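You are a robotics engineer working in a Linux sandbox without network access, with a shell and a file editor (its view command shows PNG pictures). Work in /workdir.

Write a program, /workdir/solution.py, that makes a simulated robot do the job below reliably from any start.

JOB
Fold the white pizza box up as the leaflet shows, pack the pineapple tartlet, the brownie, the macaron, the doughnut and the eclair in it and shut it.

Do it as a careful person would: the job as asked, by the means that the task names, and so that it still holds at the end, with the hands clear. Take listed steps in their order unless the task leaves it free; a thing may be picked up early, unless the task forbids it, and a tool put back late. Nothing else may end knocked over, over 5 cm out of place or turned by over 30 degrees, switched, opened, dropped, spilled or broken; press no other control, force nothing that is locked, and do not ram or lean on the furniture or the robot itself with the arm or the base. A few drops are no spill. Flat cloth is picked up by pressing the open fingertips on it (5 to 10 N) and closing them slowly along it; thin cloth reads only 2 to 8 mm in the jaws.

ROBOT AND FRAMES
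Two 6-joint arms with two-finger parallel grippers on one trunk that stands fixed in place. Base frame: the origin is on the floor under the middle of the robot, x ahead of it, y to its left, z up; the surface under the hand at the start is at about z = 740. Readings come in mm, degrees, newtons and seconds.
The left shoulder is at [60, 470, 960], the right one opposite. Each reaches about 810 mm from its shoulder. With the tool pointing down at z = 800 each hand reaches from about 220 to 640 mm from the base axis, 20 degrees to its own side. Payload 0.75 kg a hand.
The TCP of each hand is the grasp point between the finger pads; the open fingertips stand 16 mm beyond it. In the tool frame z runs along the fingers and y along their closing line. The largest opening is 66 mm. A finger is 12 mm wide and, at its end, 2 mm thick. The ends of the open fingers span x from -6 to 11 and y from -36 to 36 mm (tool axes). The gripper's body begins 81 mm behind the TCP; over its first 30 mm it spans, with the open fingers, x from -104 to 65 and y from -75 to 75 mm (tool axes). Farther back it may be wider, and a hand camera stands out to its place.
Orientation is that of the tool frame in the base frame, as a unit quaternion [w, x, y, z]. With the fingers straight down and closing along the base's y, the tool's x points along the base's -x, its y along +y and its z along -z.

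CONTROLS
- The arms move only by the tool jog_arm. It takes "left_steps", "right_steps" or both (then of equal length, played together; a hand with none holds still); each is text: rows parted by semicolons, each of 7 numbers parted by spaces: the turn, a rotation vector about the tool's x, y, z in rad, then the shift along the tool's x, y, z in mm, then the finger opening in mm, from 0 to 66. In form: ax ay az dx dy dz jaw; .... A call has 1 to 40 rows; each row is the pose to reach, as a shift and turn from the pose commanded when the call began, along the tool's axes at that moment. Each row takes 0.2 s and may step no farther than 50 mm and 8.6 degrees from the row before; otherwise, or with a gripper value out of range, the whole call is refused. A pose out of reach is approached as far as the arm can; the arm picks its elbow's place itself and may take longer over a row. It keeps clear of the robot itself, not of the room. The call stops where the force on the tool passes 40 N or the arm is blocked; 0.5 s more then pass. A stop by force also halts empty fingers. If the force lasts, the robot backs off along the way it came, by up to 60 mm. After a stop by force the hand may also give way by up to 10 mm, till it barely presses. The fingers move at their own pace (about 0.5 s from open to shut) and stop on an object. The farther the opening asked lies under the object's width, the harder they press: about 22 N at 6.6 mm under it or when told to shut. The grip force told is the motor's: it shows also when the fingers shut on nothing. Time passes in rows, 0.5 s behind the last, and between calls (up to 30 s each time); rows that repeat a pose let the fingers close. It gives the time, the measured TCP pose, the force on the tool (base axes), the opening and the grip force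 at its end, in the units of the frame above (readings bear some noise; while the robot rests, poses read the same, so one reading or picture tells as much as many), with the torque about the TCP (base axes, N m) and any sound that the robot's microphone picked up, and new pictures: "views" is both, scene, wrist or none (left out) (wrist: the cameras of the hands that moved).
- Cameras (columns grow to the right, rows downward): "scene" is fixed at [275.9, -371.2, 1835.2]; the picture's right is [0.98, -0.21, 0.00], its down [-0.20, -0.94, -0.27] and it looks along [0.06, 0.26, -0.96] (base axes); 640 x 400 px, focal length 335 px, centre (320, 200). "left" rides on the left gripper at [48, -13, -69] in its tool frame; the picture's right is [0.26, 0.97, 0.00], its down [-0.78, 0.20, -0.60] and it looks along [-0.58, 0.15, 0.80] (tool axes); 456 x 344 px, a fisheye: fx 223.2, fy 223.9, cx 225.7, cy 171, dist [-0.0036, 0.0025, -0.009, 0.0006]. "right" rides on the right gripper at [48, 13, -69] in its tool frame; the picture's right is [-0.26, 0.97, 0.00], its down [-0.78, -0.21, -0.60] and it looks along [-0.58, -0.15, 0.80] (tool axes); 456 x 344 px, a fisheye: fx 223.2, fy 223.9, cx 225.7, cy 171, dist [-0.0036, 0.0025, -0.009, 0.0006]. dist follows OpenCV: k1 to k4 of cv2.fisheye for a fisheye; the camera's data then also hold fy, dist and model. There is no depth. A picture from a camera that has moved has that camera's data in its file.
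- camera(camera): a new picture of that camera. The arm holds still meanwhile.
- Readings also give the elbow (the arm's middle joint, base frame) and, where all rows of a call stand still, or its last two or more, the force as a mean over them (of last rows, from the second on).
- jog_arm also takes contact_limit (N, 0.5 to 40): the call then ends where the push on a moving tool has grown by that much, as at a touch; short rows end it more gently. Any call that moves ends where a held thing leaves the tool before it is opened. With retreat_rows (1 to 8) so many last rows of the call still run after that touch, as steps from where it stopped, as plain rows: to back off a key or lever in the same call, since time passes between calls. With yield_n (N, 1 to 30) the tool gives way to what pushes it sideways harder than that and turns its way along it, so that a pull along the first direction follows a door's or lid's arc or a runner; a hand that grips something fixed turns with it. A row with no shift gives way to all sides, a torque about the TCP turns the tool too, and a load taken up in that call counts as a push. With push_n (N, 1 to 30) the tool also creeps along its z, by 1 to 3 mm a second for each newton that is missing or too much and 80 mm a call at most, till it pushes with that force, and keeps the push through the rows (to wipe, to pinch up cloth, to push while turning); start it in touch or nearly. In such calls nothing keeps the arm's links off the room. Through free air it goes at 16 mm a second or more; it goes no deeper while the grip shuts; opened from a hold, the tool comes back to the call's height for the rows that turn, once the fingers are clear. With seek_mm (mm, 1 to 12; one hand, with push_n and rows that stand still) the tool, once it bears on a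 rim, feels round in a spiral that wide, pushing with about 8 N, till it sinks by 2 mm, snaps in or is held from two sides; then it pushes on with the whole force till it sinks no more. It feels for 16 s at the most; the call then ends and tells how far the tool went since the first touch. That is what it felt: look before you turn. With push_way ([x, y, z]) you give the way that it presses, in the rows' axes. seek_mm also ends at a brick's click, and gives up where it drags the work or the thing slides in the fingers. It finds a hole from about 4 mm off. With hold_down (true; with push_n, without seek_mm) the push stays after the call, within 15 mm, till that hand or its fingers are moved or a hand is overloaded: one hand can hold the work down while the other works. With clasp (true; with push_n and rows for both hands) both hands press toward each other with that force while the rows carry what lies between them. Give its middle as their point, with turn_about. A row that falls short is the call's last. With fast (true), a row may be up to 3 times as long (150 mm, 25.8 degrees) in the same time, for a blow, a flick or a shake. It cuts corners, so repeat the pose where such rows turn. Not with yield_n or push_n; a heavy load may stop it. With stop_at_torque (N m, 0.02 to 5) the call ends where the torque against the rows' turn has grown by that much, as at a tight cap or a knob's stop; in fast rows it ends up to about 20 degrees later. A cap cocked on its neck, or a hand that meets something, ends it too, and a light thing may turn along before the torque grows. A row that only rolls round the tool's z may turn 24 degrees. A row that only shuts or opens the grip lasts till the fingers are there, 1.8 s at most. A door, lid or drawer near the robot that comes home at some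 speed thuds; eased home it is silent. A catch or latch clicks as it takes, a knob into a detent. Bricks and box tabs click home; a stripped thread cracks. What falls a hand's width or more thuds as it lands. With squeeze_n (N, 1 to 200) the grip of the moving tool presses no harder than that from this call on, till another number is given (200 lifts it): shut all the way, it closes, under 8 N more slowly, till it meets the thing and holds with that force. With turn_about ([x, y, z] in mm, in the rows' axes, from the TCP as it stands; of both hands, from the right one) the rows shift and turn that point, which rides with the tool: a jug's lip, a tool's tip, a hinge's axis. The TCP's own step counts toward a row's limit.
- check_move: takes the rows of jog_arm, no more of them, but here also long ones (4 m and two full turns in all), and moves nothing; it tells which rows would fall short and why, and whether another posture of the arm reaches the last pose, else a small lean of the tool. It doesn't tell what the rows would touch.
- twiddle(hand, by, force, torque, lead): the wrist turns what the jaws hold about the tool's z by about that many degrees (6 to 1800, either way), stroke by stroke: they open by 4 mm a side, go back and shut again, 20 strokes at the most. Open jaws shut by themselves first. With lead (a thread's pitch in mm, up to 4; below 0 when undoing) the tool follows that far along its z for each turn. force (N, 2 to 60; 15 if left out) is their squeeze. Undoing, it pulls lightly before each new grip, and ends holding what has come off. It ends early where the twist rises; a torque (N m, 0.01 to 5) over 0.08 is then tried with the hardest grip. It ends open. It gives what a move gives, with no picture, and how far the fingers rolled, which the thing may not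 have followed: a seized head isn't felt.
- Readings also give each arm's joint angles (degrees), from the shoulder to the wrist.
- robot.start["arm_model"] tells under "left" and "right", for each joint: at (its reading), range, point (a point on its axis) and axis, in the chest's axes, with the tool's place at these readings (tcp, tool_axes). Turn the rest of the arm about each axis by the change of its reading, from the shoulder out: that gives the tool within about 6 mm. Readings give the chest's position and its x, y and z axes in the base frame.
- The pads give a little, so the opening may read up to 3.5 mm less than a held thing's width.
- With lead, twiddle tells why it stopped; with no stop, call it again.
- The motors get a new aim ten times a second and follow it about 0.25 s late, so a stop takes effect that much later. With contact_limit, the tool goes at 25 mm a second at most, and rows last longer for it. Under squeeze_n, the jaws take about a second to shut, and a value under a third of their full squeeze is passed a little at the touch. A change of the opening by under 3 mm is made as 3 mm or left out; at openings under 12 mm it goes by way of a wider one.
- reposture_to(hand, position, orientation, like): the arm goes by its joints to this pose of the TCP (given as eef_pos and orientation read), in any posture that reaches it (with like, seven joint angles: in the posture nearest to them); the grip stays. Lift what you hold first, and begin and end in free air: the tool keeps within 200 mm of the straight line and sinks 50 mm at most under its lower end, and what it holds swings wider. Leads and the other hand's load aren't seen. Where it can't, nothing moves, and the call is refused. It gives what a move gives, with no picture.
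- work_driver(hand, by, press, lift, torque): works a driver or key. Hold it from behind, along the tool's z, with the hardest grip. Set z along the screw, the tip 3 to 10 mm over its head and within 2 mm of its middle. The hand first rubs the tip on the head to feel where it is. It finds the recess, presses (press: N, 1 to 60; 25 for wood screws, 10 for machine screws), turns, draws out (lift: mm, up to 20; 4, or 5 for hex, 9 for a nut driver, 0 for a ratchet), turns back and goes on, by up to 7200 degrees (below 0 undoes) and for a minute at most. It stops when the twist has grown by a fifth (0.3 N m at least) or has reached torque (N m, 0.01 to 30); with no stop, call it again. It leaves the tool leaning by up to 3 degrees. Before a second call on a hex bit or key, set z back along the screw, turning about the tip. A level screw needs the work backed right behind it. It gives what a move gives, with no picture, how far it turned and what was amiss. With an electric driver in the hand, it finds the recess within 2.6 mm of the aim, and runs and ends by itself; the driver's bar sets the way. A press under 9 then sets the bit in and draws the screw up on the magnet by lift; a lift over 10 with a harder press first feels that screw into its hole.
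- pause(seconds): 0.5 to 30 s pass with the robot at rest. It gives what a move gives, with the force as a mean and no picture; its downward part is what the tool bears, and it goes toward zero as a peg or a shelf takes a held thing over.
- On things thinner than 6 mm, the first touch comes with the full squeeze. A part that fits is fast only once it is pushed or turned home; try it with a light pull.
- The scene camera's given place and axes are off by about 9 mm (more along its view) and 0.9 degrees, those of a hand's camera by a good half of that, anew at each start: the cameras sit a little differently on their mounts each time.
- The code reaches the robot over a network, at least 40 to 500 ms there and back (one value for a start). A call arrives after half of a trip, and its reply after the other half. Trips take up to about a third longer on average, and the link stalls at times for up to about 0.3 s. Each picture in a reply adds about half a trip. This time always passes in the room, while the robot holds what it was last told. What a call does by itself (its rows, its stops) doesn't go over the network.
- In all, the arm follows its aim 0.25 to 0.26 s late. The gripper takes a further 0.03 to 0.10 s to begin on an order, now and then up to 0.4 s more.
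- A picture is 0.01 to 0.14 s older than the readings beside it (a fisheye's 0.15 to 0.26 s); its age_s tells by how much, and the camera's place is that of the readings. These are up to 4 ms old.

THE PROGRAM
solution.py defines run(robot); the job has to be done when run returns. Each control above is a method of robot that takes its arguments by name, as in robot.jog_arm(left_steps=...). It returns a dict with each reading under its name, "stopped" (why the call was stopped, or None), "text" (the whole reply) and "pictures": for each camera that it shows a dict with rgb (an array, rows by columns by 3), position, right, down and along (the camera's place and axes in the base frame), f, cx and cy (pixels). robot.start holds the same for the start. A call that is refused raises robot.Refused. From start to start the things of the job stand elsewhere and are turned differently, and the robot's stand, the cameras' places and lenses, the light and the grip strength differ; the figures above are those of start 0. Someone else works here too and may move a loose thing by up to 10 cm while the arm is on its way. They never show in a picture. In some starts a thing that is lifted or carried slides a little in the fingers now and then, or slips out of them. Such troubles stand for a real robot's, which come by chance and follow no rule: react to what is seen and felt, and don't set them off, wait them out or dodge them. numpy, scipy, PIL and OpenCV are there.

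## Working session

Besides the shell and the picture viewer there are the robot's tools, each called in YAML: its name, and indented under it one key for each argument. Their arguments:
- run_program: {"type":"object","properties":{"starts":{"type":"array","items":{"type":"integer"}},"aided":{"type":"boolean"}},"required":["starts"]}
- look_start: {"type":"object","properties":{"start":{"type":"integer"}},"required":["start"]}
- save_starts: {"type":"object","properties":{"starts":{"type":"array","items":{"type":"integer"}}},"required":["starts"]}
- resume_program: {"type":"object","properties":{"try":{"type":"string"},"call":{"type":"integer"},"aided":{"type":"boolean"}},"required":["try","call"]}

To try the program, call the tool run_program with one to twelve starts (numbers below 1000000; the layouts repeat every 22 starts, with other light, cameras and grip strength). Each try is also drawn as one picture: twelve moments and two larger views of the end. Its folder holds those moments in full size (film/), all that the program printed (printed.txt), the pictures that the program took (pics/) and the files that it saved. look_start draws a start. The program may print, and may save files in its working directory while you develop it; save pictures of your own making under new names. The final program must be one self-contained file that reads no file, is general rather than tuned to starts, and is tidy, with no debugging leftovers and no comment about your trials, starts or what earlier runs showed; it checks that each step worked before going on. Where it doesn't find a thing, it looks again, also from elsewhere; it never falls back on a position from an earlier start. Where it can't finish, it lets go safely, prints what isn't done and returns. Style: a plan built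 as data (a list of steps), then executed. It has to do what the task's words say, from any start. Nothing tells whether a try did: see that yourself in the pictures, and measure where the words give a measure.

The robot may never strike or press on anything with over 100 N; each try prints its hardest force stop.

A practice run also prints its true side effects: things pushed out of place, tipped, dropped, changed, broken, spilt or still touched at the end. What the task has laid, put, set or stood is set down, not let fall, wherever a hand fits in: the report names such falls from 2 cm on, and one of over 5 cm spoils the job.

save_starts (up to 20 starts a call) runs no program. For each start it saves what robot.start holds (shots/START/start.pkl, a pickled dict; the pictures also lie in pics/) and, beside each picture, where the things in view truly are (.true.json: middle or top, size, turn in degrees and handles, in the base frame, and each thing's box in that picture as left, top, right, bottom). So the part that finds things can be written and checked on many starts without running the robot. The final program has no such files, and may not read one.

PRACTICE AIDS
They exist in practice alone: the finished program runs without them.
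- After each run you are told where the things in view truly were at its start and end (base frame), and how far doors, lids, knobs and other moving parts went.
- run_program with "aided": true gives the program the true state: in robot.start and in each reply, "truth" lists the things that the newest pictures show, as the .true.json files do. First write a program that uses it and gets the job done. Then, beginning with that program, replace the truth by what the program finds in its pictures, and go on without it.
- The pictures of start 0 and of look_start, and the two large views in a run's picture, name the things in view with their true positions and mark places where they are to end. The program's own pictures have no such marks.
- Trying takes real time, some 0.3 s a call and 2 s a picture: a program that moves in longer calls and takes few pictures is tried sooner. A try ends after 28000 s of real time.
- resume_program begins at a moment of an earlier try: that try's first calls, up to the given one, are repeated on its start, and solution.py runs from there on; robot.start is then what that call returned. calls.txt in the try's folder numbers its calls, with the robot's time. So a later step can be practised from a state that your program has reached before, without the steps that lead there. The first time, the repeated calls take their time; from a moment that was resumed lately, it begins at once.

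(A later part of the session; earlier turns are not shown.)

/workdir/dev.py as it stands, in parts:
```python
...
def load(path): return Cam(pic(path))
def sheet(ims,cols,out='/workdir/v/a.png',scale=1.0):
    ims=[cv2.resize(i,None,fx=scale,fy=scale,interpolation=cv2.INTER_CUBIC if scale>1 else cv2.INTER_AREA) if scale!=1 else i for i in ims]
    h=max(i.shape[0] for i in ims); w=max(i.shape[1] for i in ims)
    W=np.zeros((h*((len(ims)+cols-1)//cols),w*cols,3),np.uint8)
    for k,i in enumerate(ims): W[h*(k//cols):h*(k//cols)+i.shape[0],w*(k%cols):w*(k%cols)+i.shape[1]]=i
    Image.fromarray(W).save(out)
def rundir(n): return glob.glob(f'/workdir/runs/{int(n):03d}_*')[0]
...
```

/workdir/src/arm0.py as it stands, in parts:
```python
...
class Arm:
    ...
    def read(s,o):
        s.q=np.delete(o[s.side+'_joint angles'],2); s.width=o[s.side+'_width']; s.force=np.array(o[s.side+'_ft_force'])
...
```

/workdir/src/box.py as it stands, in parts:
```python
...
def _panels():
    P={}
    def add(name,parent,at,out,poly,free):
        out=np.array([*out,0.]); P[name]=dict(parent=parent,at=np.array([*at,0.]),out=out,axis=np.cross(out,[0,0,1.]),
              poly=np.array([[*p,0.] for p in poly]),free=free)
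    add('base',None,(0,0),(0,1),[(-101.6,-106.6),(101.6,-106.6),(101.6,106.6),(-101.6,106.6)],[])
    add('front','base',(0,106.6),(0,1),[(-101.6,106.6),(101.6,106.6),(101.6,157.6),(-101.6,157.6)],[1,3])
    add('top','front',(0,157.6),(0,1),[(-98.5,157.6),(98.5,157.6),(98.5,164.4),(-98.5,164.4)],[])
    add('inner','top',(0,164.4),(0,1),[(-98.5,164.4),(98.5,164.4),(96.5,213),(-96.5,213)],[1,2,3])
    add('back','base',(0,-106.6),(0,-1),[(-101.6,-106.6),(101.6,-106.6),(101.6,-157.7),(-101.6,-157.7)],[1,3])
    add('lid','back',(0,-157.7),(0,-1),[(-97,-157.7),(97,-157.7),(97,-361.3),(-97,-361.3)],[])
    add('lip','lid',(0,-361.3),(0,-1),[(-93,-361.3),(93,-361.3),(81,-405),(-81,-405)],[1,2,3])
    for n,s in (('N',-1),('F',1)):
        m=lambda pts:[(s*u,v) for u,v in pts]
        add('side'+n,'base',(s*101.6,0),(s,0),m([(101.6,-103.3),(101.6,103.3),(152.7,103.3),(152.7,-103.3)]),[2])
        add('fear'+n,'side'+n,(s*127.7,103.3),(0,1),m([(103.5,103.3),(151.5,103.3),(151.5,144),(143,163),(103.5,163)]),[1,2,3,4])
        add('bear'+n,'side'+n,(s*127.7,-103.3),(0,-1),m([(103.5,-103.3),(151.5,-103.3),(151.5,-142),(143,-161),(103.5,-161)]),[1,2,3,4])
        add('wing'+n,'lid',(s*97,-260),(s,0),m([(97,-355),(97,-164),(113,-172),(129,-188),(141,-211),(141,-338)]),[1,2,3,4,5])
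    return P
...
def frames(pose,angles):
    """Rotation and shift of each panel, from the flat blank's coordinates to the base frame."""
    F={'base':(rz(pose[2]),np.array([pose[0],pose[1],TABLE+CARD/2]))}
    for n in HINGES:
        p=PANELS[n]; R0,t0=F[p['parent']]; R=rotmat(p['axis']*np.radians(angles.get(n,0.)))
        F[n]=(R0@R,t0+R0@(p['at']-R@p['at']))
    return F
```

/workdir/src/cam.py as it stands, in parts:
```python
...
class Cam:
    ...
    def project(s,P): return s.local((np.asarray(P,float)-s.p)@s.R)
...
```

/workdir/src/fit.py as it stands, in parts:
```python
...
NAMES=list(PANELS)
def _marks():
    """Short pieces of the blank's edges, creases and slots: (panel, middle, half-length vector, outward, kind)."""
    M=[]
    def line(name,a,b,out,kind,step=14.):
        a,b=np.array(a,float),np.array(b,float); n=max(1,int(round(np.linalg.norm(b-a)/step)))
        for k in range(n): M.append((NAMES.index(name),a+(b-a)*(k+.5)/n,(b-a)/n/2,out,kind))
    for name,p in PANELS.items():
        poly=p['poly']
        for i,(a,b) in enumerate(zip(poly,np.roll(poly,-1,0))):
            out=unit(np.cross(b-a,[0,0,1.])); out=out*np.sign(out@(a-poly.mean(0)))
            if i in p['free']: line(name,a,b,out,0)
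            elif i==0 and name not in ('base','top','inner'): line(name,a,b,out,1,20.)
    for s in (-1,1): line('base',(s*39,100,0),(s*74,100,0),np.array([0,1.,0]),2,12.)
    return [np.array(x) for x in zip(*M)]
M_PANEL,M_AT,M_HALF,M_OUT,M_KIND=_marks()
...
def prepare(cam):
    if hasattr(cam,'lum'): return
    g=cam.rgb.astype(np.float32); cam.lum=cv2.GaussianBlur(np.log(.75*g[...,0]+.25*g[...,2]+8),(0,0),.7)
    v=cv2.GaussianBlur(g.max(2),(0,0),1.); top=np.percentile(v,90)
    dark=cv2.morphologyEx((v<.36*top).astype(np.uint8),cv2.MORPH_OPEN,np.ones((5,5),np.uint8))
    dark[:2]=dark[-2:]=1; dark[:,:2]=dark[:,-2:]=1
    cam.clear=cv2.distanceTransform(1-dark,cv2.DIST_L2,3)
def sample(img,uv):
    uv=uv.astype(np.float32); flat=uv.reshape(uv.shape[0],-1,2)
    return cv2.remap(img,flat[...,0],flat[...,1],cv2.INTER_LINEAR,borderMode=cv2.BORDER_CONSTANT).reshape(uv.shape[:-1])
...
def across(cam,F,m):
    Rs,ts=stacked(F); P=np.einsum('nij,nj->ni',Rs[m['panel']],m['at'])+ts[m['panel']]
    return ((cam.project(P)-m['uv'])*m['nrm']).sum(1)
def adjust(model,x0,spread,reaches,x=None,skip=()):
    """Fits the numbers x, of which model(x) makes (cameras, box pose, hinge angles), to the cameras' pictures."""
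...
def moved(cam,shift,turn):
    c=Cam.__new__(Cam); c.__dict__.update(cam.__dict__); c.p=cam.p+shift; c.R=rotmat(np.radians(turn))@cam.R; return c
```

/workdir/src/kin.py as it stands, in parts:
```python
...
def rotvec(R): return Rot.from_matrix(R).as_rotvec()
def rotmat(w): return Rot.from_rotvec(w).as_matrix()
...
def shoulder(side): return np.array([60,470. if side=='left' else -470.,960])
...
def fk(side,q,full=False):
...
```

View /workdir/v/a.png

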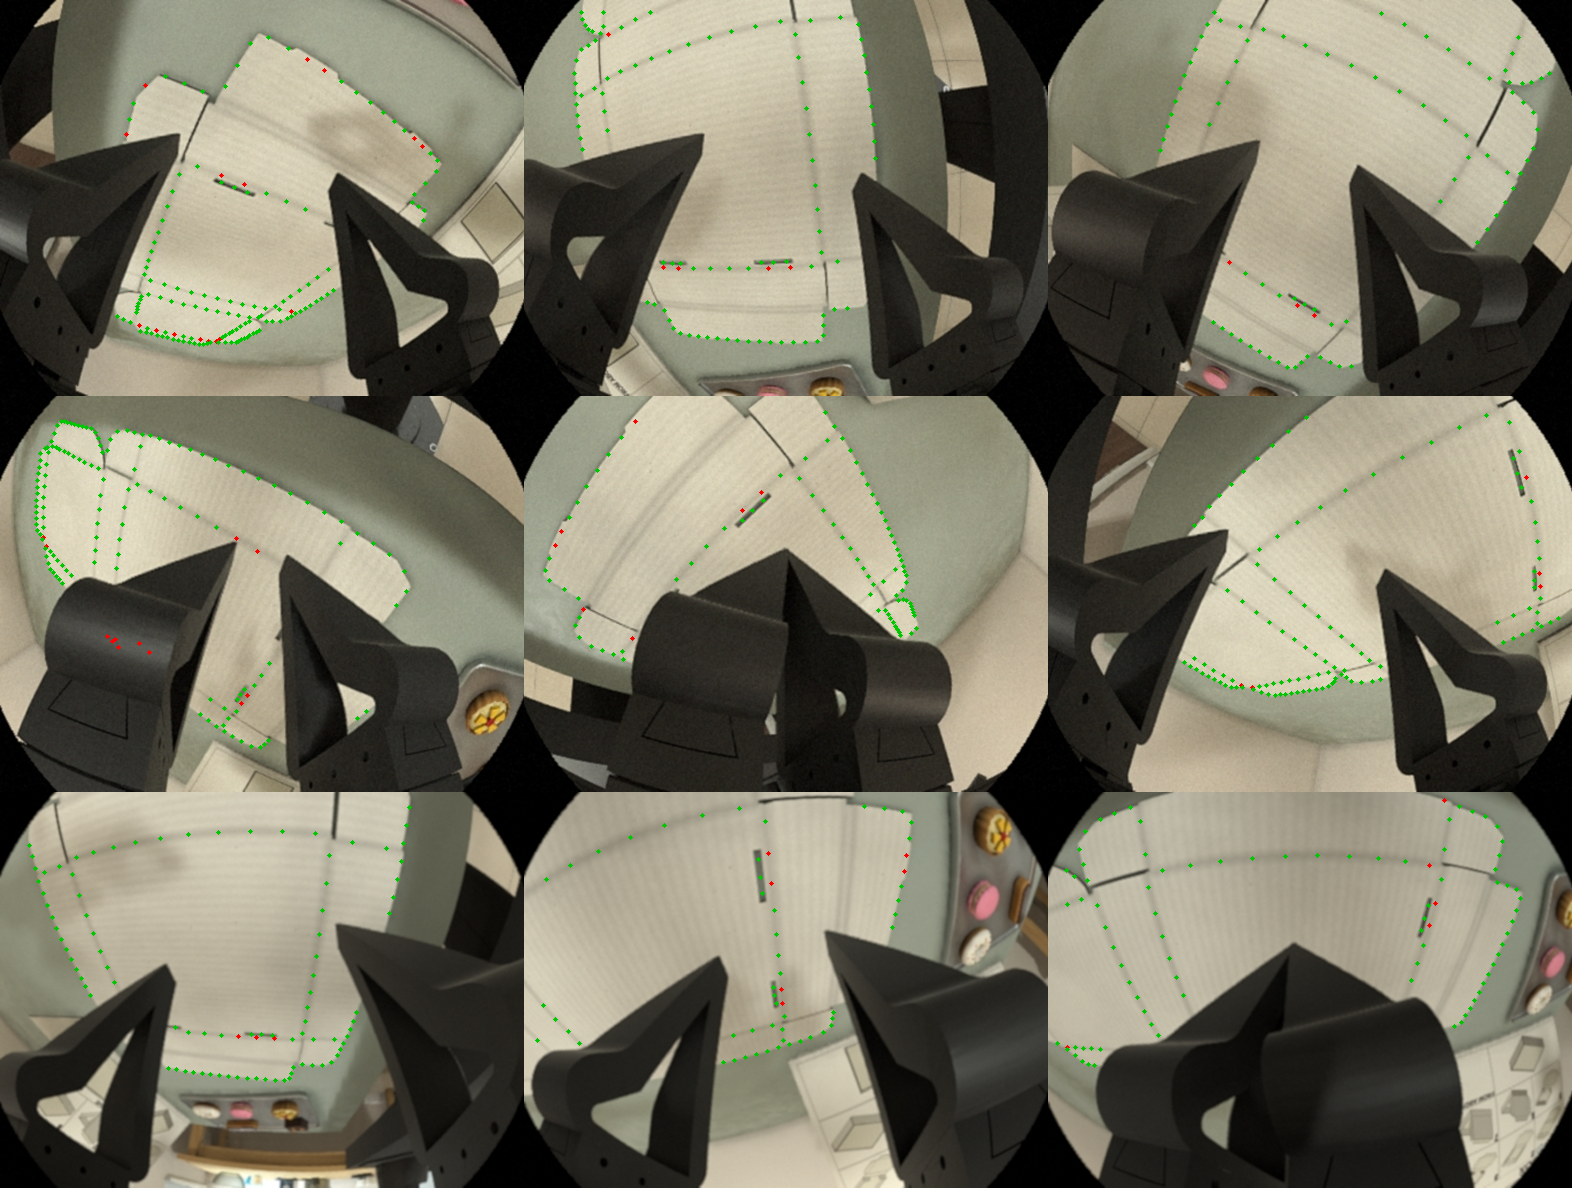

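```bash
cd /workdir && cat > /tmp/t2.py <<'E'
import sys,time; sys.path.insert(0,'/workdir')
from dev import *
from scipy.optimize import least_squares
L=pickle.load(open(rundir(5)+'/log.pkl','rb'))
pose=(426,-47,-4.4)
res=[]; acc={}
for i,(s,q,o) in enumerate(L):
    cam=Cam(o['pictures'][s]); prepare(cam)
    x,C,ms,tot=adjust(lambda x:([moved(cam,x[:3],x[3:])],pose,{}),np.zeros(6),[20,20,20,5,5,5],[22,14,8,6,5])
    m=ms[0]; c=moved(cam,x[:3],x[3:]); res.append((x,C,c))
    F=frames(pose,{}); m2=dict(m); m2['at']=m['at']+M_OUT[m['mark']]; px=across(c,F,m2)-across(c,F,m)
    b=np.argmax(m['score'],1); sh=m['shift'][np.arange(len(b)),b]-(m['seen']-m['miss'])
    for k,d,p,sc in zip(m['mark'],sh,px,m['score'].max(1)):
        if p>.6 and sc>.3: acc.setdefault(k,[]).append(d/p)
if len(sys.argv)>1:
  cur=None
  for k in sorted(acc):
    key=(NAMES[M_PANEL[k]],tuple(M_OUT[k,:2].round(2)),M_KIND[k])
    if key!=cur: print('\n',key[0],[float(x) for x in key[1]],key[2],M_AT[k,:2].round(0),end=': '); cur=key
    print('%.1f'%np.median(acc[k]),end=' ')
  print()
def grav(s,q):
    p,R,pts,ax=fk(s,q,True)
    ms=[(0.8,pts[1]+(pts[2]-pts[1])*.68),(0.79,pts[2]+(pts[3]-pts[2])*.37),(0.42,pts[3]-(pts[3]-pts[2])*.17),(0.115,pts[3]+R[:,2]*47),(0.75,pts[3]+R[:,2]*100-R[:,0]*20)]
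    first=[0,0,1,2,3,4]
    return np.array([sum(ax[j]@np.cross((c-pts[j])/1000,[0,0,-9.81*m]) for m,c in ms[first[j]:]) for j in range(6)])
def mk(s):
    D=[]
    prev=None
    for (sd,q,o),(x,C,c) in zip(L,res):
        if sd!=s: continue
        cam=Cam(o['pictures'][s]); q=np.delete(o[s+'_joint angles'],2); p,R=fk(s,q)
        D.append(dict(q=q,lp=R.T@(cam.p-p),lR=R.T@cam.R,c=c,W=np.linalg.cholesky(np.linalg.inv(C+np.diag([.2]*3+[.03]*3)**2)).T,G=grav(s,q),d=np.sign(q-prev) if prev is not None else np.zeros(6))); prev=q
    return D
for s in ('left','right'):
  D=mk(s)
  for name,useb,usef,useg,usebase,usen in [('off+mount',0,0,0,0,0),('+base',0,0,0,1,0),('+flex',0,1,0,0,0),('+back',1,0,0,0,0),('+gsign',0,0,1,0,0),('+scale',0,0,0,0,1),('all',1,1,1,1,1)]:
    def f(x,ret=False):
        out=[];tip=[]
        for d in D:
            dq=x[:6]+usef*x[12:18]*d['G']+useb*x[18:24]*d['d']+useg*x[24:30]*np.tanh(d['G']/.05)+usen*x[36:42]*np.sin(np.radians(d['q']))
            p,R=fk(s,d['q']+dq); cp=p+R@(d['lp']+x[6:9]); cR=R@rotmat(np.radians(x[9:12]))@d['lR']
            Rb=rotmat(np.radians(x[33:36])*usebase); S=shoulder(s); cp=S+Rb@(cp-S)+x[30:33]*usebase; cR=Rb@cR
            e=np.r_[cp-d['c'].p,np.degrees(rotvec(cR@d['c'].R.T))]; out.append(d['W']@e)
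            tl=d['lR'].T@(np.array([0,0,16])-d['lp']); tip.append(cp+cR@tl-d['c'].p-d['c'].R@tl)
        if ret: return np.array(out),np.array(tip)
        return np.r_[np.concatenate(out),x/np.r_[[4]*6,[4]*3,[.6]*3,[1]*6,[1]*6,[1]*6,[6]*3,[3]*3,[2]*6]]
    r=least_squares(f,np.zeros(42)); o,tip=f(r.x,True)
    print(s,name,'chi',np.sqrt((o**2).mean()).round(2),'tip',np.sqrt((tip**2).mean(0)),'dq',r.x[:6],'mount',r.x[6:12],r.x[12:][np.abs(r.x[12:])>1e-6])
E
python3 /tmp/t2.py 1
```

```text
 front [0.0, -1.0] 1 [-91. 107.]: 0.2 -1.0 -1.3 -0.4 0.1 -0.0 -0.8 -1.2 6.5 0.1 
 inner [1.0, 0.04] 0 [ 98. 172.]: 0.1 -0.0 -0.4 
 inner [0.0, 1.0] 0 [ 90. 213.]: 0.3 0.6 3.3 3.1 0.3 0.2 0.1 0.1 0.1 0.1 2.9 2.9 0.1 -0.0 
 inner [-1.0, 0.04] 0 [-97. 205.]: -0.5 -0.1 0.0 
 back [-0.0, 1.0] 1 [ -91. -107.]: 0.0 -0.0 -0.2 -0.1 -0.1 -0.1 0.2 0.2 0.2 -0.0 
 lid [-0.0, 1.0] 1 [ -87. -158.]: -0.8 0.7 0.4 0.5 0.2 0.7 -0.1 0.0 -0.3 -1.7 
 lip [-0.0, 1.0] 1 [ -83. -361.]: -1.3 -0.4 -0.3 -0.1 -0.7 -0.8 -0.7 
 lip [-0.96, -0.26] 0 [ -87. -383.]: -0.4 0.0 
 sideN [1.0, 0.0] 1 [-102.  -93.]: -0.2 -0.5 -0.2 0.1 0.2 -0.0 -0.2 -0.3 -0.6 -1.0 
 sideN [-1.0, 0.0] 0 [-153.   96.]: 0.0 0.1 0.1 0.1 0.0 0.0 -0.0 0.0 -0.0 0.1 0.1 0.2 0.3 0.2 0.2 
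 fearN [-0.0, -1.0] 1 [-116.  103.]: 0.5 0.4 
 fearN [-1.0, -0.0] 0 [-152.  110.]: -0.6 -0.6 -0.7 
 fearN [-0.91, 0.41] 0 [-147.  154.]: -1.2 
 fearN [-0.0, 1.0] 0 [-136.  163.]: -0.3 -0.2 -0.3 
 bearN [0.0, 1.0] 1 [-116. -103.]: -0.3 -0.6 
 bearN [-1.0, 0.0] 0 [-152. -110.]: -0.3 -0.3 -0.3 
 bearN [-0.91, -0.41] 0 [-147. -152.]: -0.8 
 bearN [0.0, -1.0] 0 [-136. -161.]: 0.2 0.2 0.4 
 wingN [1.0, 0.0] 1 [ -97. -345.]: -1.1 -0.4 -0.7 -0.7 -1.0 -0.9 -0.8 -0.9 -0.8 -0.7 
 wingN [-0.45, 0.89] 0 [-105. -168.]: 1.2 
 wingN [-0.71, 0.71] 0 [-117. -176.]: 0.4 -0.6 
 wingN [-0.89, 0.46] 0 [-132. -194.]: -1.1 -1.0 
 wingN [-1.0, 0.0] 0 [-141. -218.]: -0.4 -0.4 -0.4 -0.4 -0.3 -0.3 -0.3 -0.2 -0.5 
 wingN [-0.36, -0.93] 0 [-134. -341.]: 0.5 0.5 0.6 
 sideF [-1.0, -0.0] 1 [102. -93.]: -0.1 0.0 0.0 -0.1 0.1 0.3 0.2 0.2 0.1 -0.3 
 sideF [1.0, -0.0] 0 [153.  96.]: -0.2 -0.1 0.0 0.0 0.0 0.1 0.2 0.2 0.1 0.2 0.2 0.3 0.2 0.3 0.3 
 fearF [0.0, -1.0] 1 [116. 103.]: 0.5 0.6 
 fearF [1.0, 0.0] 0 [152. 110.]: -0.6 -0.8 -0.8 
 fearF [0.91, 0.41] 0 [147. 154.]: -1.3 
 fearF [0.0, 1.0] 0 [136. 163.]: -0.2 -0.0 0.2 
 bearF [-0.0, 1.0] 1 [ 116. -103.]: -0.7 -0.1 
 bearF [1.0, -0.0] 0 [ 152. -110.]: -0.4 -0.2 -0.1 
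 bearF [0.91, -0.41] 0 [ 147. -152.]: -0.9 
 bearF [-0.0, -1.0] 0 [ 136. -161.]: 0.2 0.2 0.4 
 wingF [-1.0, -0.0] 1 [  97. -288.]: 0.2 0.1 -0.2 -0.0 0.1 0.2 0.0 
 wingF [0.45, 0.89] 0 [ 105. -168.]: 1.5 
 wingF [0.71, 0.71] 0 [ 117. -176.]: 1.1 -0.0 
 wingF [0.89, 0.46] 0 [ 132. -194.]: -0.5 -0.4 
 wingF [1.0, -0.0] 0 [ 141. -218.]: -0.2 -0.1 -0.1 0.0 -0.0 -0.1 -0.0 -0.1 
 base [0.0, 1.0] 2 [-45. 100.]: -0.1 -0.0 -0.0 -0.1 -0.1 -0.1 
left off+mount chi 1.59 tip [1.03 1.13 0.86] dq [ 0.28 -0.7   1.06  0.18 -1.84  1.1 ] mount [ 4.67 -0.12 -5.46 -0.12  0.12  0.05] []
left +base chi 1.15 tip [0.48 0.6  0.49] dq [-0.01 -0.27  0.45  0.17 -1.75  0.73] mount [ 3.98  0.05 -5.42 -0.15  0.21 -0.03] [-5.27  1.09 -2.17 -0.15 -0.2   0.01]
left +flex chi 1.37 tip [0.89 0.9  0.7 ] dq [ 0.28 -1.14  0.77  0.17 -1.98  1.04] mount [ 4.09 -0.11 -3.85 -0.1   0.21  0.04] [ 0.    0.18  0.28 -0.17 -2.27]
left +back chi 1.43 tip [0.94 1.01 0.84] dq [ 0.28 -0.8   1.22  0.17 -1.93  1.05] mount [ 4.45 -0.09 -5.33 -0.1   0.13  0.03] [ 0.01  0.01 -0.11 -0.03 -0.14 -0.09]
left +gsign chi 1.49 tip [0.97 1.09 0.76] dq [ 0.28 -0.69  1.06  0.17 -1.82  1.06] mount [ 4.66  0.01 -5.34 -0.09  0.1   0.04] [-0.04  0.07  0.03 -0.06 -0.24]
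left +scale chi 1.39 tip [0.87 0.94 0.76] dq [-0.02 -1.4   1.74  0.16 -2.02  1.06] mount [ 3.83 -0.06 -2.95 -0.1   0.22  0.03] [ 0.38  0.27 -0.2  -0.15  0.12 -0.13]
left all chi 0.93 tip [0.6  0.49 0.46] dq [-0.05 -0.08  0.19  0.19 -2.14  0.73] mount [ 3.68  0.17 -4.08 -0.09  0.16 -0.04] [-0.03  0.04 -0.06 -0.04  0.05 -0.02  0.01 -0.04 -0.04 -0.07 -0.1  -0.01  0.01  0.12  0.31  0.06 -5.37  1.64 -1.   -0.16 -0.3   0.03  0.12  0.2   0.19  0.09  0.07 -0.22]
right off+mount chi 1.37 tip [0.93 0.86 0.55] dq [ 1.5  -0.09  0.29 -2.88 -1.25 -0.85] mount [-0.9   4.72  1.2   0.7   0.19 -0.07] []
right +base chi 0.82 tip [0.71 0.53 0.54] dq [ 0.55 -0.09 -0.19 -2.79 -1.08 -1.48] mount [-0.75  4.15  0.89  0.74  0.22 -0.11] [-5.49  2.75 -0.54 -0.2   0.15  0.31]
right +flex chi 1.23 tip [0.8  0.88 0.49] dq [ 1.49 -0.59  0.65 -2.88 -1.17 -0.88] mount [-1.05  4.83  2.23  0.72  0.18 -0.05] [ 0.04 -0.07  0.72 -0.08 -0.98]
right +back chi 1.31 tip [0.9  0.86 0.57] dq [ 1.51 -0.18  0.34 -2.9  -1.22 -0.86] mount [-0.97  4.78  1.74  0.7   0.19 -0.04] [ 0.01  0.03  0.01 -0.04 -0.02 -0.05]
right +gsign chi 1.27 tip [0.85 0.82 0.57] dq [ 1.49 -0.14  0.29 -2.86 -1.18 -0.87] mount [-1.02  4.78  1.6   0.72  0.18 -0.07] [-0.01  0.02  0.11 -0.04 -0.05]
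right +scale chi 1.26 tip [0.87 0.9  0.51] dq [ 1.47 -0.46  0.48 -2.86 -1.09 -0.9 ] mount [-1.    4.8   2.6   0.71  0.2  -0.04] [ 0.04  0.27 -0.08 -0.35 -0.11 -0.04]
right all chi 0.72 tip [0.63 0.48 0.5 ] dq [ 0.64  0.29 -0.21 -2.75 -1.16 -1.5 ] mount [-0.77  4.13  2.12  0.73  0.2  -0.09] [ 0.03 -0.08 -0.13  0.25 -0.33 -0.   -0.02 -0.02 -0.01 -0.02 -0.03  0.02 -0.01  0.05 -0.02  0.02 -6.57  1.6   2.15 -0.1   0.02  0.36 -0.2  -0.35  0.01 -0.08 -0.   -0.06]
```

```bash
cd /workdir && python3 - <<'E'
import re
s=open('src/box.py').read()
s=s.replace("(151.5,103.3),(151.5,144),(143,163)","(150.9,103.3),(150.9,143),(141.6,162.9)").replace("(103.5,163)","(103.5,162.9)")
s=s.replace("(151.5,-103.3),(151.5,-142),(143,-161),(103.5,-161)","(151.2,-103.3),(151.2,-141.5),(142,-161.2),(103.5,-161.2)")
s=s.replace("[(97,-355),(97,-164),(113,-172),(129,-188),(141,-211),(141,-338)]","[(97,-355.5),(97,-162),(113,-171),(129,-188.5),(140.8,-212),(140.8,-338.5)]")
s=s.replace("152.7","152.8").replace("(96.5,213),(-96.5,213)","(96.4,213.1),(-96.4,213.1)")
open('src/box.py','w').write(s)
s=open('src/fit.py').read()
s=s.replace("""    return [np.array(x) for x in zip(*M)]""","""    M=[m for m in M if not (NAMES[m[0]] in ('inner','front') and 35<abs(m[1][0])<78)]
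    for s in (-1,1): line('inner',(s*42,216.1,0),(s*71,216.1,0),np.array([0,1.,0]),0)
    return [np.array(x) for x in zip(*M)]""")
open('src/fit.py','w').write(s)
E
cat > /tmp/t.py <<'E'
import sys,time; sys.path.insert(0,'/workdir')
from dev import *
L=pickle.load(open(rundir(5)+'/log.pkl','rb'))
ims=[]
for i in (1,2,3,4):
    s,q,o=L[i]; print(o[s+'_width'])
    im=o['pictures'][s]['rgb'].astype(float); im=(255*(im/255)**.5).astype(np.uint8)
    im=cv2.resize(im[100:300,80:400],None,fx=2.5,fy=2.5,interpolation=cv2.INTER_CUBIC)
    ims.append(im)
sheet(ims,2)
E
python3 /tmp/t.py
```

```text
66.1
39.9
19.9
0.0
```

View /workdir/v/a.png

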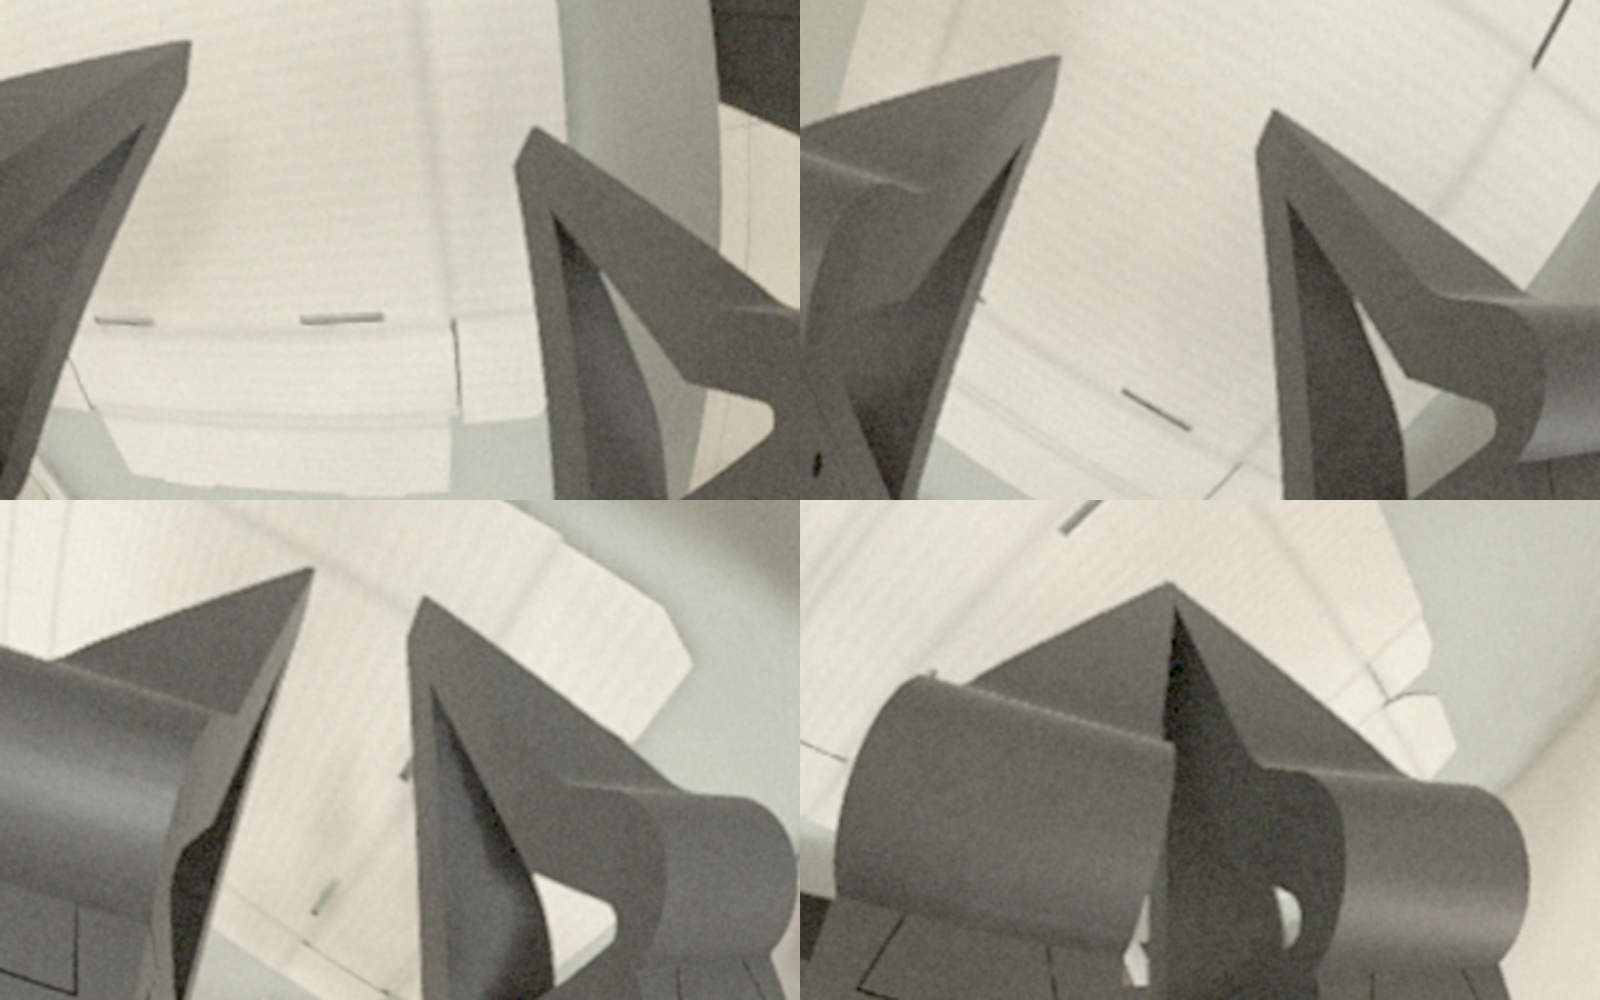

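```bash
cd /workdir && python3 /tmp/t2.py | grep base; cat > /tmp/t3.py <<'E'
import sys,time; sys.path.insert(0,'/workdir')
from dev import *
from scipy.optimize import least_squares
L=pickle.load(open(rundir(5)+'/log.pkl','rb'))
mount={'left':np.array([3.98,0.05,-5.42,-0.15,0.21,-0.03]),'right':np.array([-0.75,4.15,0.89,0.74,0.22,-0.11])}
def local(i,m):
    s,q,o=L[i]; cam=Cam(o['pictures'][s]); p,R=np.array(o[s+'_eef_pos']),fk(s,np.delete(o[s+'_joint angles'],2))[1]
    p=fk(s,np.delete(o[s+'_joint angles'],2))[0]
    cam.p,cam.R=R.T@(cam.p-p)+m[:3],rotmat(np.radians(m[3:]))@R.T@cam.R
    return cam,o[s+'_width']
for s,rng in (('left',range(22)),('right',range(22,44))):
    cs=[local(i,np.zeros(6))[0] for i in rng]; print(s,np.mean([c.p for c in cs],0),np.std([c.p for c in cs],0),np.mean([c.R for c in cs],0).T.round(4).tolist())
obs={'near':[(1,-1,190,41),(1,1,533,127),(2,-1,259,56),(2,1,474,110),(3,-1,313,68),(3,1,425,96),(4,1,370,83)],'far':[(1,-1,186,87),(1,1,514,166),(2,-1,253,103),(2,1,455,152),(3,1,407,138)]}
for k,v in obs.items():
    def f(x): return np.concatenate([local(i,mount['left'])[0].project([x[0],sg*(x[1]+local(i,mount['left'])[1]/2),x[2]])-[u/2.5+79.7,w/2.5+99.7] for i,sg,u,w in v])
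    r=least_squares(f,[5,0,16]); print(k,r.x,r.fun)
def pts(g,w):
    xn,xf,zt,t0,yi,a,b,c,d=g; P=[];T=[];S=[]
    for sg in (-1,1):
        for A,Bv,n,lo,hi,inside in [((xn,yi+t0,zt),(a,b,-1),8,4,38,0),((xf,yi,zt),(-c,d,-1),8,4,45,0),((xn,yi,zt),(xf-xn,0,0),3,.25,.75,0)]:
            for t in np.linspace(lo,hi,n):
                p=np.array(A)+t*np.array(Bv); P.append([p[0],sg*(p[1]+w/2),p[2]]); T.append(np.array(Bv)*[1,sg,1]); S.append([2,sg*(w/2+3),0])
    return np.array(P),np.array(T),np.array(S)
x=np.r_[7,-3,16,1,0,.3,.25,.3,0,mount['left'],mount['right']]
idx=[i for i in range(44) if L[i][2][L[i][0]+'_width']>30]
for reach in (10,6,3,3):
    D=[]
    for i in idx:
        k=9 if L[i][0]=='left' else 15
        cam,w=local(i,x[k:k+6]); prepare(cam); P,T,S=pts(x[:9],w); uv=cam.project(P); t=cam.project(P+T*.1)-uv; n=t[:,::-1]*[1,-1]; n/=np.linalg.norm(n,axis=1)[:,None]
        n*=np.sign(((uv-cam.project(S))*n).sum(1))[:,None]
        off=np.arange(-reach-4,reach+4.01,.25); g=cam.rgb.astype(np.float32).mean(2)
        pr=ndimage.gaussian_filter1d(sample(g,uv[:,None]+n[:,None]*off[None,:,None]),3,axis=1,order=1)[:,16:-16]
        j=pr.argmax(1); D.append((i,k,w,uv+n*off[16:-16][j][:,None],n,pr.max(1)>3))
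    base={i:local(i,np.zeros(6))[0] for i in idx}
    def f(y):
        out=[]
        for i,k,w,uv,n,ok in D:
            cam=moved(base[i],y[k:k+3],y[k+3:k+6]); out.append(((cam.project(pts(y[:9],w)[0])-uv)*n).sum(1)[ok])
        return np.r_[np.concatenate(out),(y[9:]-np.r_[mount['left'],mount['right']])/np.tile([.15,.15,.3,.02,.02,.02],2)]
    r=least_squares(f,x,loss='soft_l1',f_scale=.5); x=r.x; print(reach,x.round(3).tolist(),np.std(r.fun[:-12]).round(2))
E
python3 /tmp/t3.py
```

```text
left +base chi 1.09 tip [0.37 0.5  0.4 ] dq [-0.02 -0.35  0.45  0.16 -1.72  0.71] mount [ 4.09  0.05 -5.43 -0.16  0.18 -0.03] [-5.12  1.07 -2.07 -0.1  -0.13  0.01]
right +base chi 0.76 tip [0.61 0.42 0.44] dq [ 0.55 -0.18 -0.15 -2.79 -1.08 -1.46] mount [-0.81  4.18  0.96  0.75  0.22 -0.12] [-5.36  2.86 -0.82 -0.22  0.17  0.31]
left [ 47.71 -12.73 -69.7 ] [0.29 0.26 0.29] [[0.258, 0.9661, 0.0011], [-0.7748, 0.2076, -0.5971], [-0.5771, 0.1532, 0.8022]]
right [ 47.79  12.55 -69.47] [0.85 0.67 0.34] [[-0.2563, 0.9666, -0.0004], [-0.775, -0.2058, -0.5975], [-0.5776, -0.1528, 0.8019]]
near [ 7.5   0.53 15.96] [-0.31  0.51  0.24 -1.24 -0.04  0.03  0.32 -1.11  0.11  0.89 -0.51  0.25  0.43  0.59]
far [-1.68 -0.07 14.78] [-0.18  1.05  0.08 -0.91 -0.03  0.23  0.5  -1.1  -0.21  0.66]
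10 [7.825, -1.802, 15.588, 2.1, 0.181, 0.223, 0.389, 0.343, 0.084, 3.971, -0.109, -5.735, -0.133, 0.209, -0.329, -0.741, 4.347, 1.205, 0.74, 0.22, -0.111] 1.29
6 [7.72, -1.892, 15.323, 2.613, 0.101, 0.206, 0.424, 0.358, 0.099, 4.031, -0.136, -5.918, -0.139, 0.21, -0.311, -0.801, 4.273, 1.388, 0.741, 0.219, -0.114] 1.36
3 [7.649, -1.925, 15.387, 2.713, 0.116, 0.206, 0.423, 0.357, 0.098, 4.038, -0.096, -5.905, -0.138, 0.21, -0.277, -0.808, 4.29, 1.375, 0.741, 0.219, -0.114] 1.3
3 [7.626, -1.926, 15.392, 2.783, 0.119, 0.206, 0.423, 0.358, 0.099, 4.034, -0.099, -5.906, -0.139, 0.21, -0.272, -0.804, 4.292, 1.376, 0.741, 0.219, -0.114] 1.3
```

```bash
cd /workdir && python3 - <<'E'
s=open('/tmp/t3.py').read()
a=s.index('def pts(g,w)'); 
s=s[:s.index("obs={")]+'''
def pts(g,w,eye):
    xn,xf,zt,t0,yi,a,b,c,d,a2,zf=g; P=[];T=[];S=[]
    for sg in (-1,1):
        m=np.array([1,sg,1]); o=np.array([0,sg*w/2,0])
        A1,B1,A2,B2=np.array([xn,yi+t0,zt])*m+o,np.array([a2,b,-1])*m,np.array([xn,yi,zt])*m+o,np.array([a,d,-1])*m
        nr=np.cross(B2,A2-eye); nr*=np.sign(nr[0]); near=(A1,B1) if (A1+B1*20-eye)@nr>0 else (A2,B2)
        for A,Bv,n,lo,hi in [(*near,8,4,38),(np.array([xf,yi,zf])*m+o,np.array([-c,d,-1])*m,8,4,45),(A2,np.array([xf-xn,0,zf-zt]),3,.25,.75)]:
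            for t in np.linspace(lo,hi,n):
                P.append(A+t*Bv); T.append(Bv); S.append([2,sg*(w/2+3),0])
    return np.array(P),np.array(T),np.array(S)
x=np.r_[7.5,-1.8,16,1,0,.3,.3,.3,0.09,.3,15.3,mount['left'],mount['right']]
idx=[i for i in range(44) if L[i][2][L[i][0]+'_width']>30]
for reach in (10,6,3,3):
    D=[]
    for i in idx:
        k=11 if L[i][0]=='left' else 17
        cam,w=local(i,x[k:k+6]); prepare(cam); P,T,S=pts(x[:11],w,cam.p); uv=cam.project(P); t=cam.project(P+T*.1)-uv; n=t[:,::-1]*[1,-1]; n/=np.linalg.norm(n,axis=1)[:,None]
        n*=np.sign(((uv-cam.project(S))*n).sum(1))[:,None]
        off=np.arange(-reach-4,reach+4.01,.25); g=cam.rgb.astype(np.float32).mean(2)
        pr=ndimage.gaussian_filter1d(sample(g,uv[:,None]+n[:,None]*off[None,:,None]),3,axis=1,order=1)[:,16:-16]
        j=pr.argmax(1); D.append((i,k,w,uv+n*off[16:-16][j][:,None],n,pr.max(1)>3))
    base={i:local(i,np.zeros(6))[0] for i in idx}
    for i in idx:
        base[i].p=np.array([48,-13 if L[i][0]=='left' else 13,-69.5]); sg=1 if L[i][0]=='left' else -1
        U,_,V=np.linalg.svd(np.array([[0.2572*sg, 0.9664, 0], [-0.7749, 0.2067*sg, -0.5973], [-0.5773, 0.153*sg, 0.802]]).T); base[i].R=U@V
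    def f(y):
        out=[]
        for i,k,w,uv,n,ok in D:
            cam=moved(base[i],y[k:k+3],y[k+3:k+6]); out.append(((cam.project(pts(y[:11],w,cam.p)[0])-uv)*n).sum(1)[ok])
        return np.r_[np.concatenate(out),(y[11:]-np.r_[mount['left'],mount['right']]+[.3,-.3,.2,0,0,0,.2,.45,0,0,0,0])/np.tile([.15,.15,.3,.02,.02,.02],2)]
    r=least_squares(f,x,loss='soft_l1',f_scale=.5); x=r.x; print(reach,x.round(3).tolist(),np.std(r.fun[:-12]).round(2),np.median(np.abs(r.fun[:-12])))
'''
open('/tmp/t3.py','w').write(s)
E
python3 /tmp/t3.py
```

```text
left [ 47.71 -12.73 -69.7 ] [0.29 0.26 0.29] [[0.258, 0.9661, 0.0011], [-0.7748, 0.2076, -0.5971], [-0.5771, 0.1532, 0.8022]]
right [ 47.79  12.55 -69.47] [0.85 0.67 0.34] [[-0.2563, 0.9666, -0.0004], [-0.775, -0.2058, -0.5975], [-0.5776, -0.1528, 0.8019]]
10 [8.181, -1.685, 15.557, 1.631, 0.148, 0.249, 0.437, 0.353, 0.097, 0.21, 15.316, 3.921, -0.17, -6.124, -0.139, 0.21, -0.526, -1.191, 3.774, 1.394, 0.744, 0.22, -0.194] 0.39 0.11330967301571748
6 [7.981, -1.707, 15.448, 2.146, 0.139, -0.425, 0.427, 0.355, 0.097, 0.204, 15.316, 3.891, -0.159, -6.135, -0.141, 0.211, -0.518, -1.161, 3.706, 1.405, 0.745, 0.219, -0.26] 0.29 0.11386092302188455
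3 [7.909, -1.739, 15.549, 2.219, 0.169, -0.27, 0.422, 0.356, 0.098, 0.206, 15.379, 3.913, -0.17, -6.146, -0.142, 0.211, -0.517, -1.183, 3.721, 1.416, 0.743, 0.219, -0.237] 0.42 0.12009279409304341
3 [7.887, -1.754, 15.564, 2.261, 0.169, 0.066, 0.423, 0.357, 0.098, 0.206, 15.365, 3.917, -0.16, -6.147, -0.142, 0.211, -0.505, -1.187, 3.716, 1.417, 0.743, 0.219, -0.242] 0.45 0.12086020004485909
```

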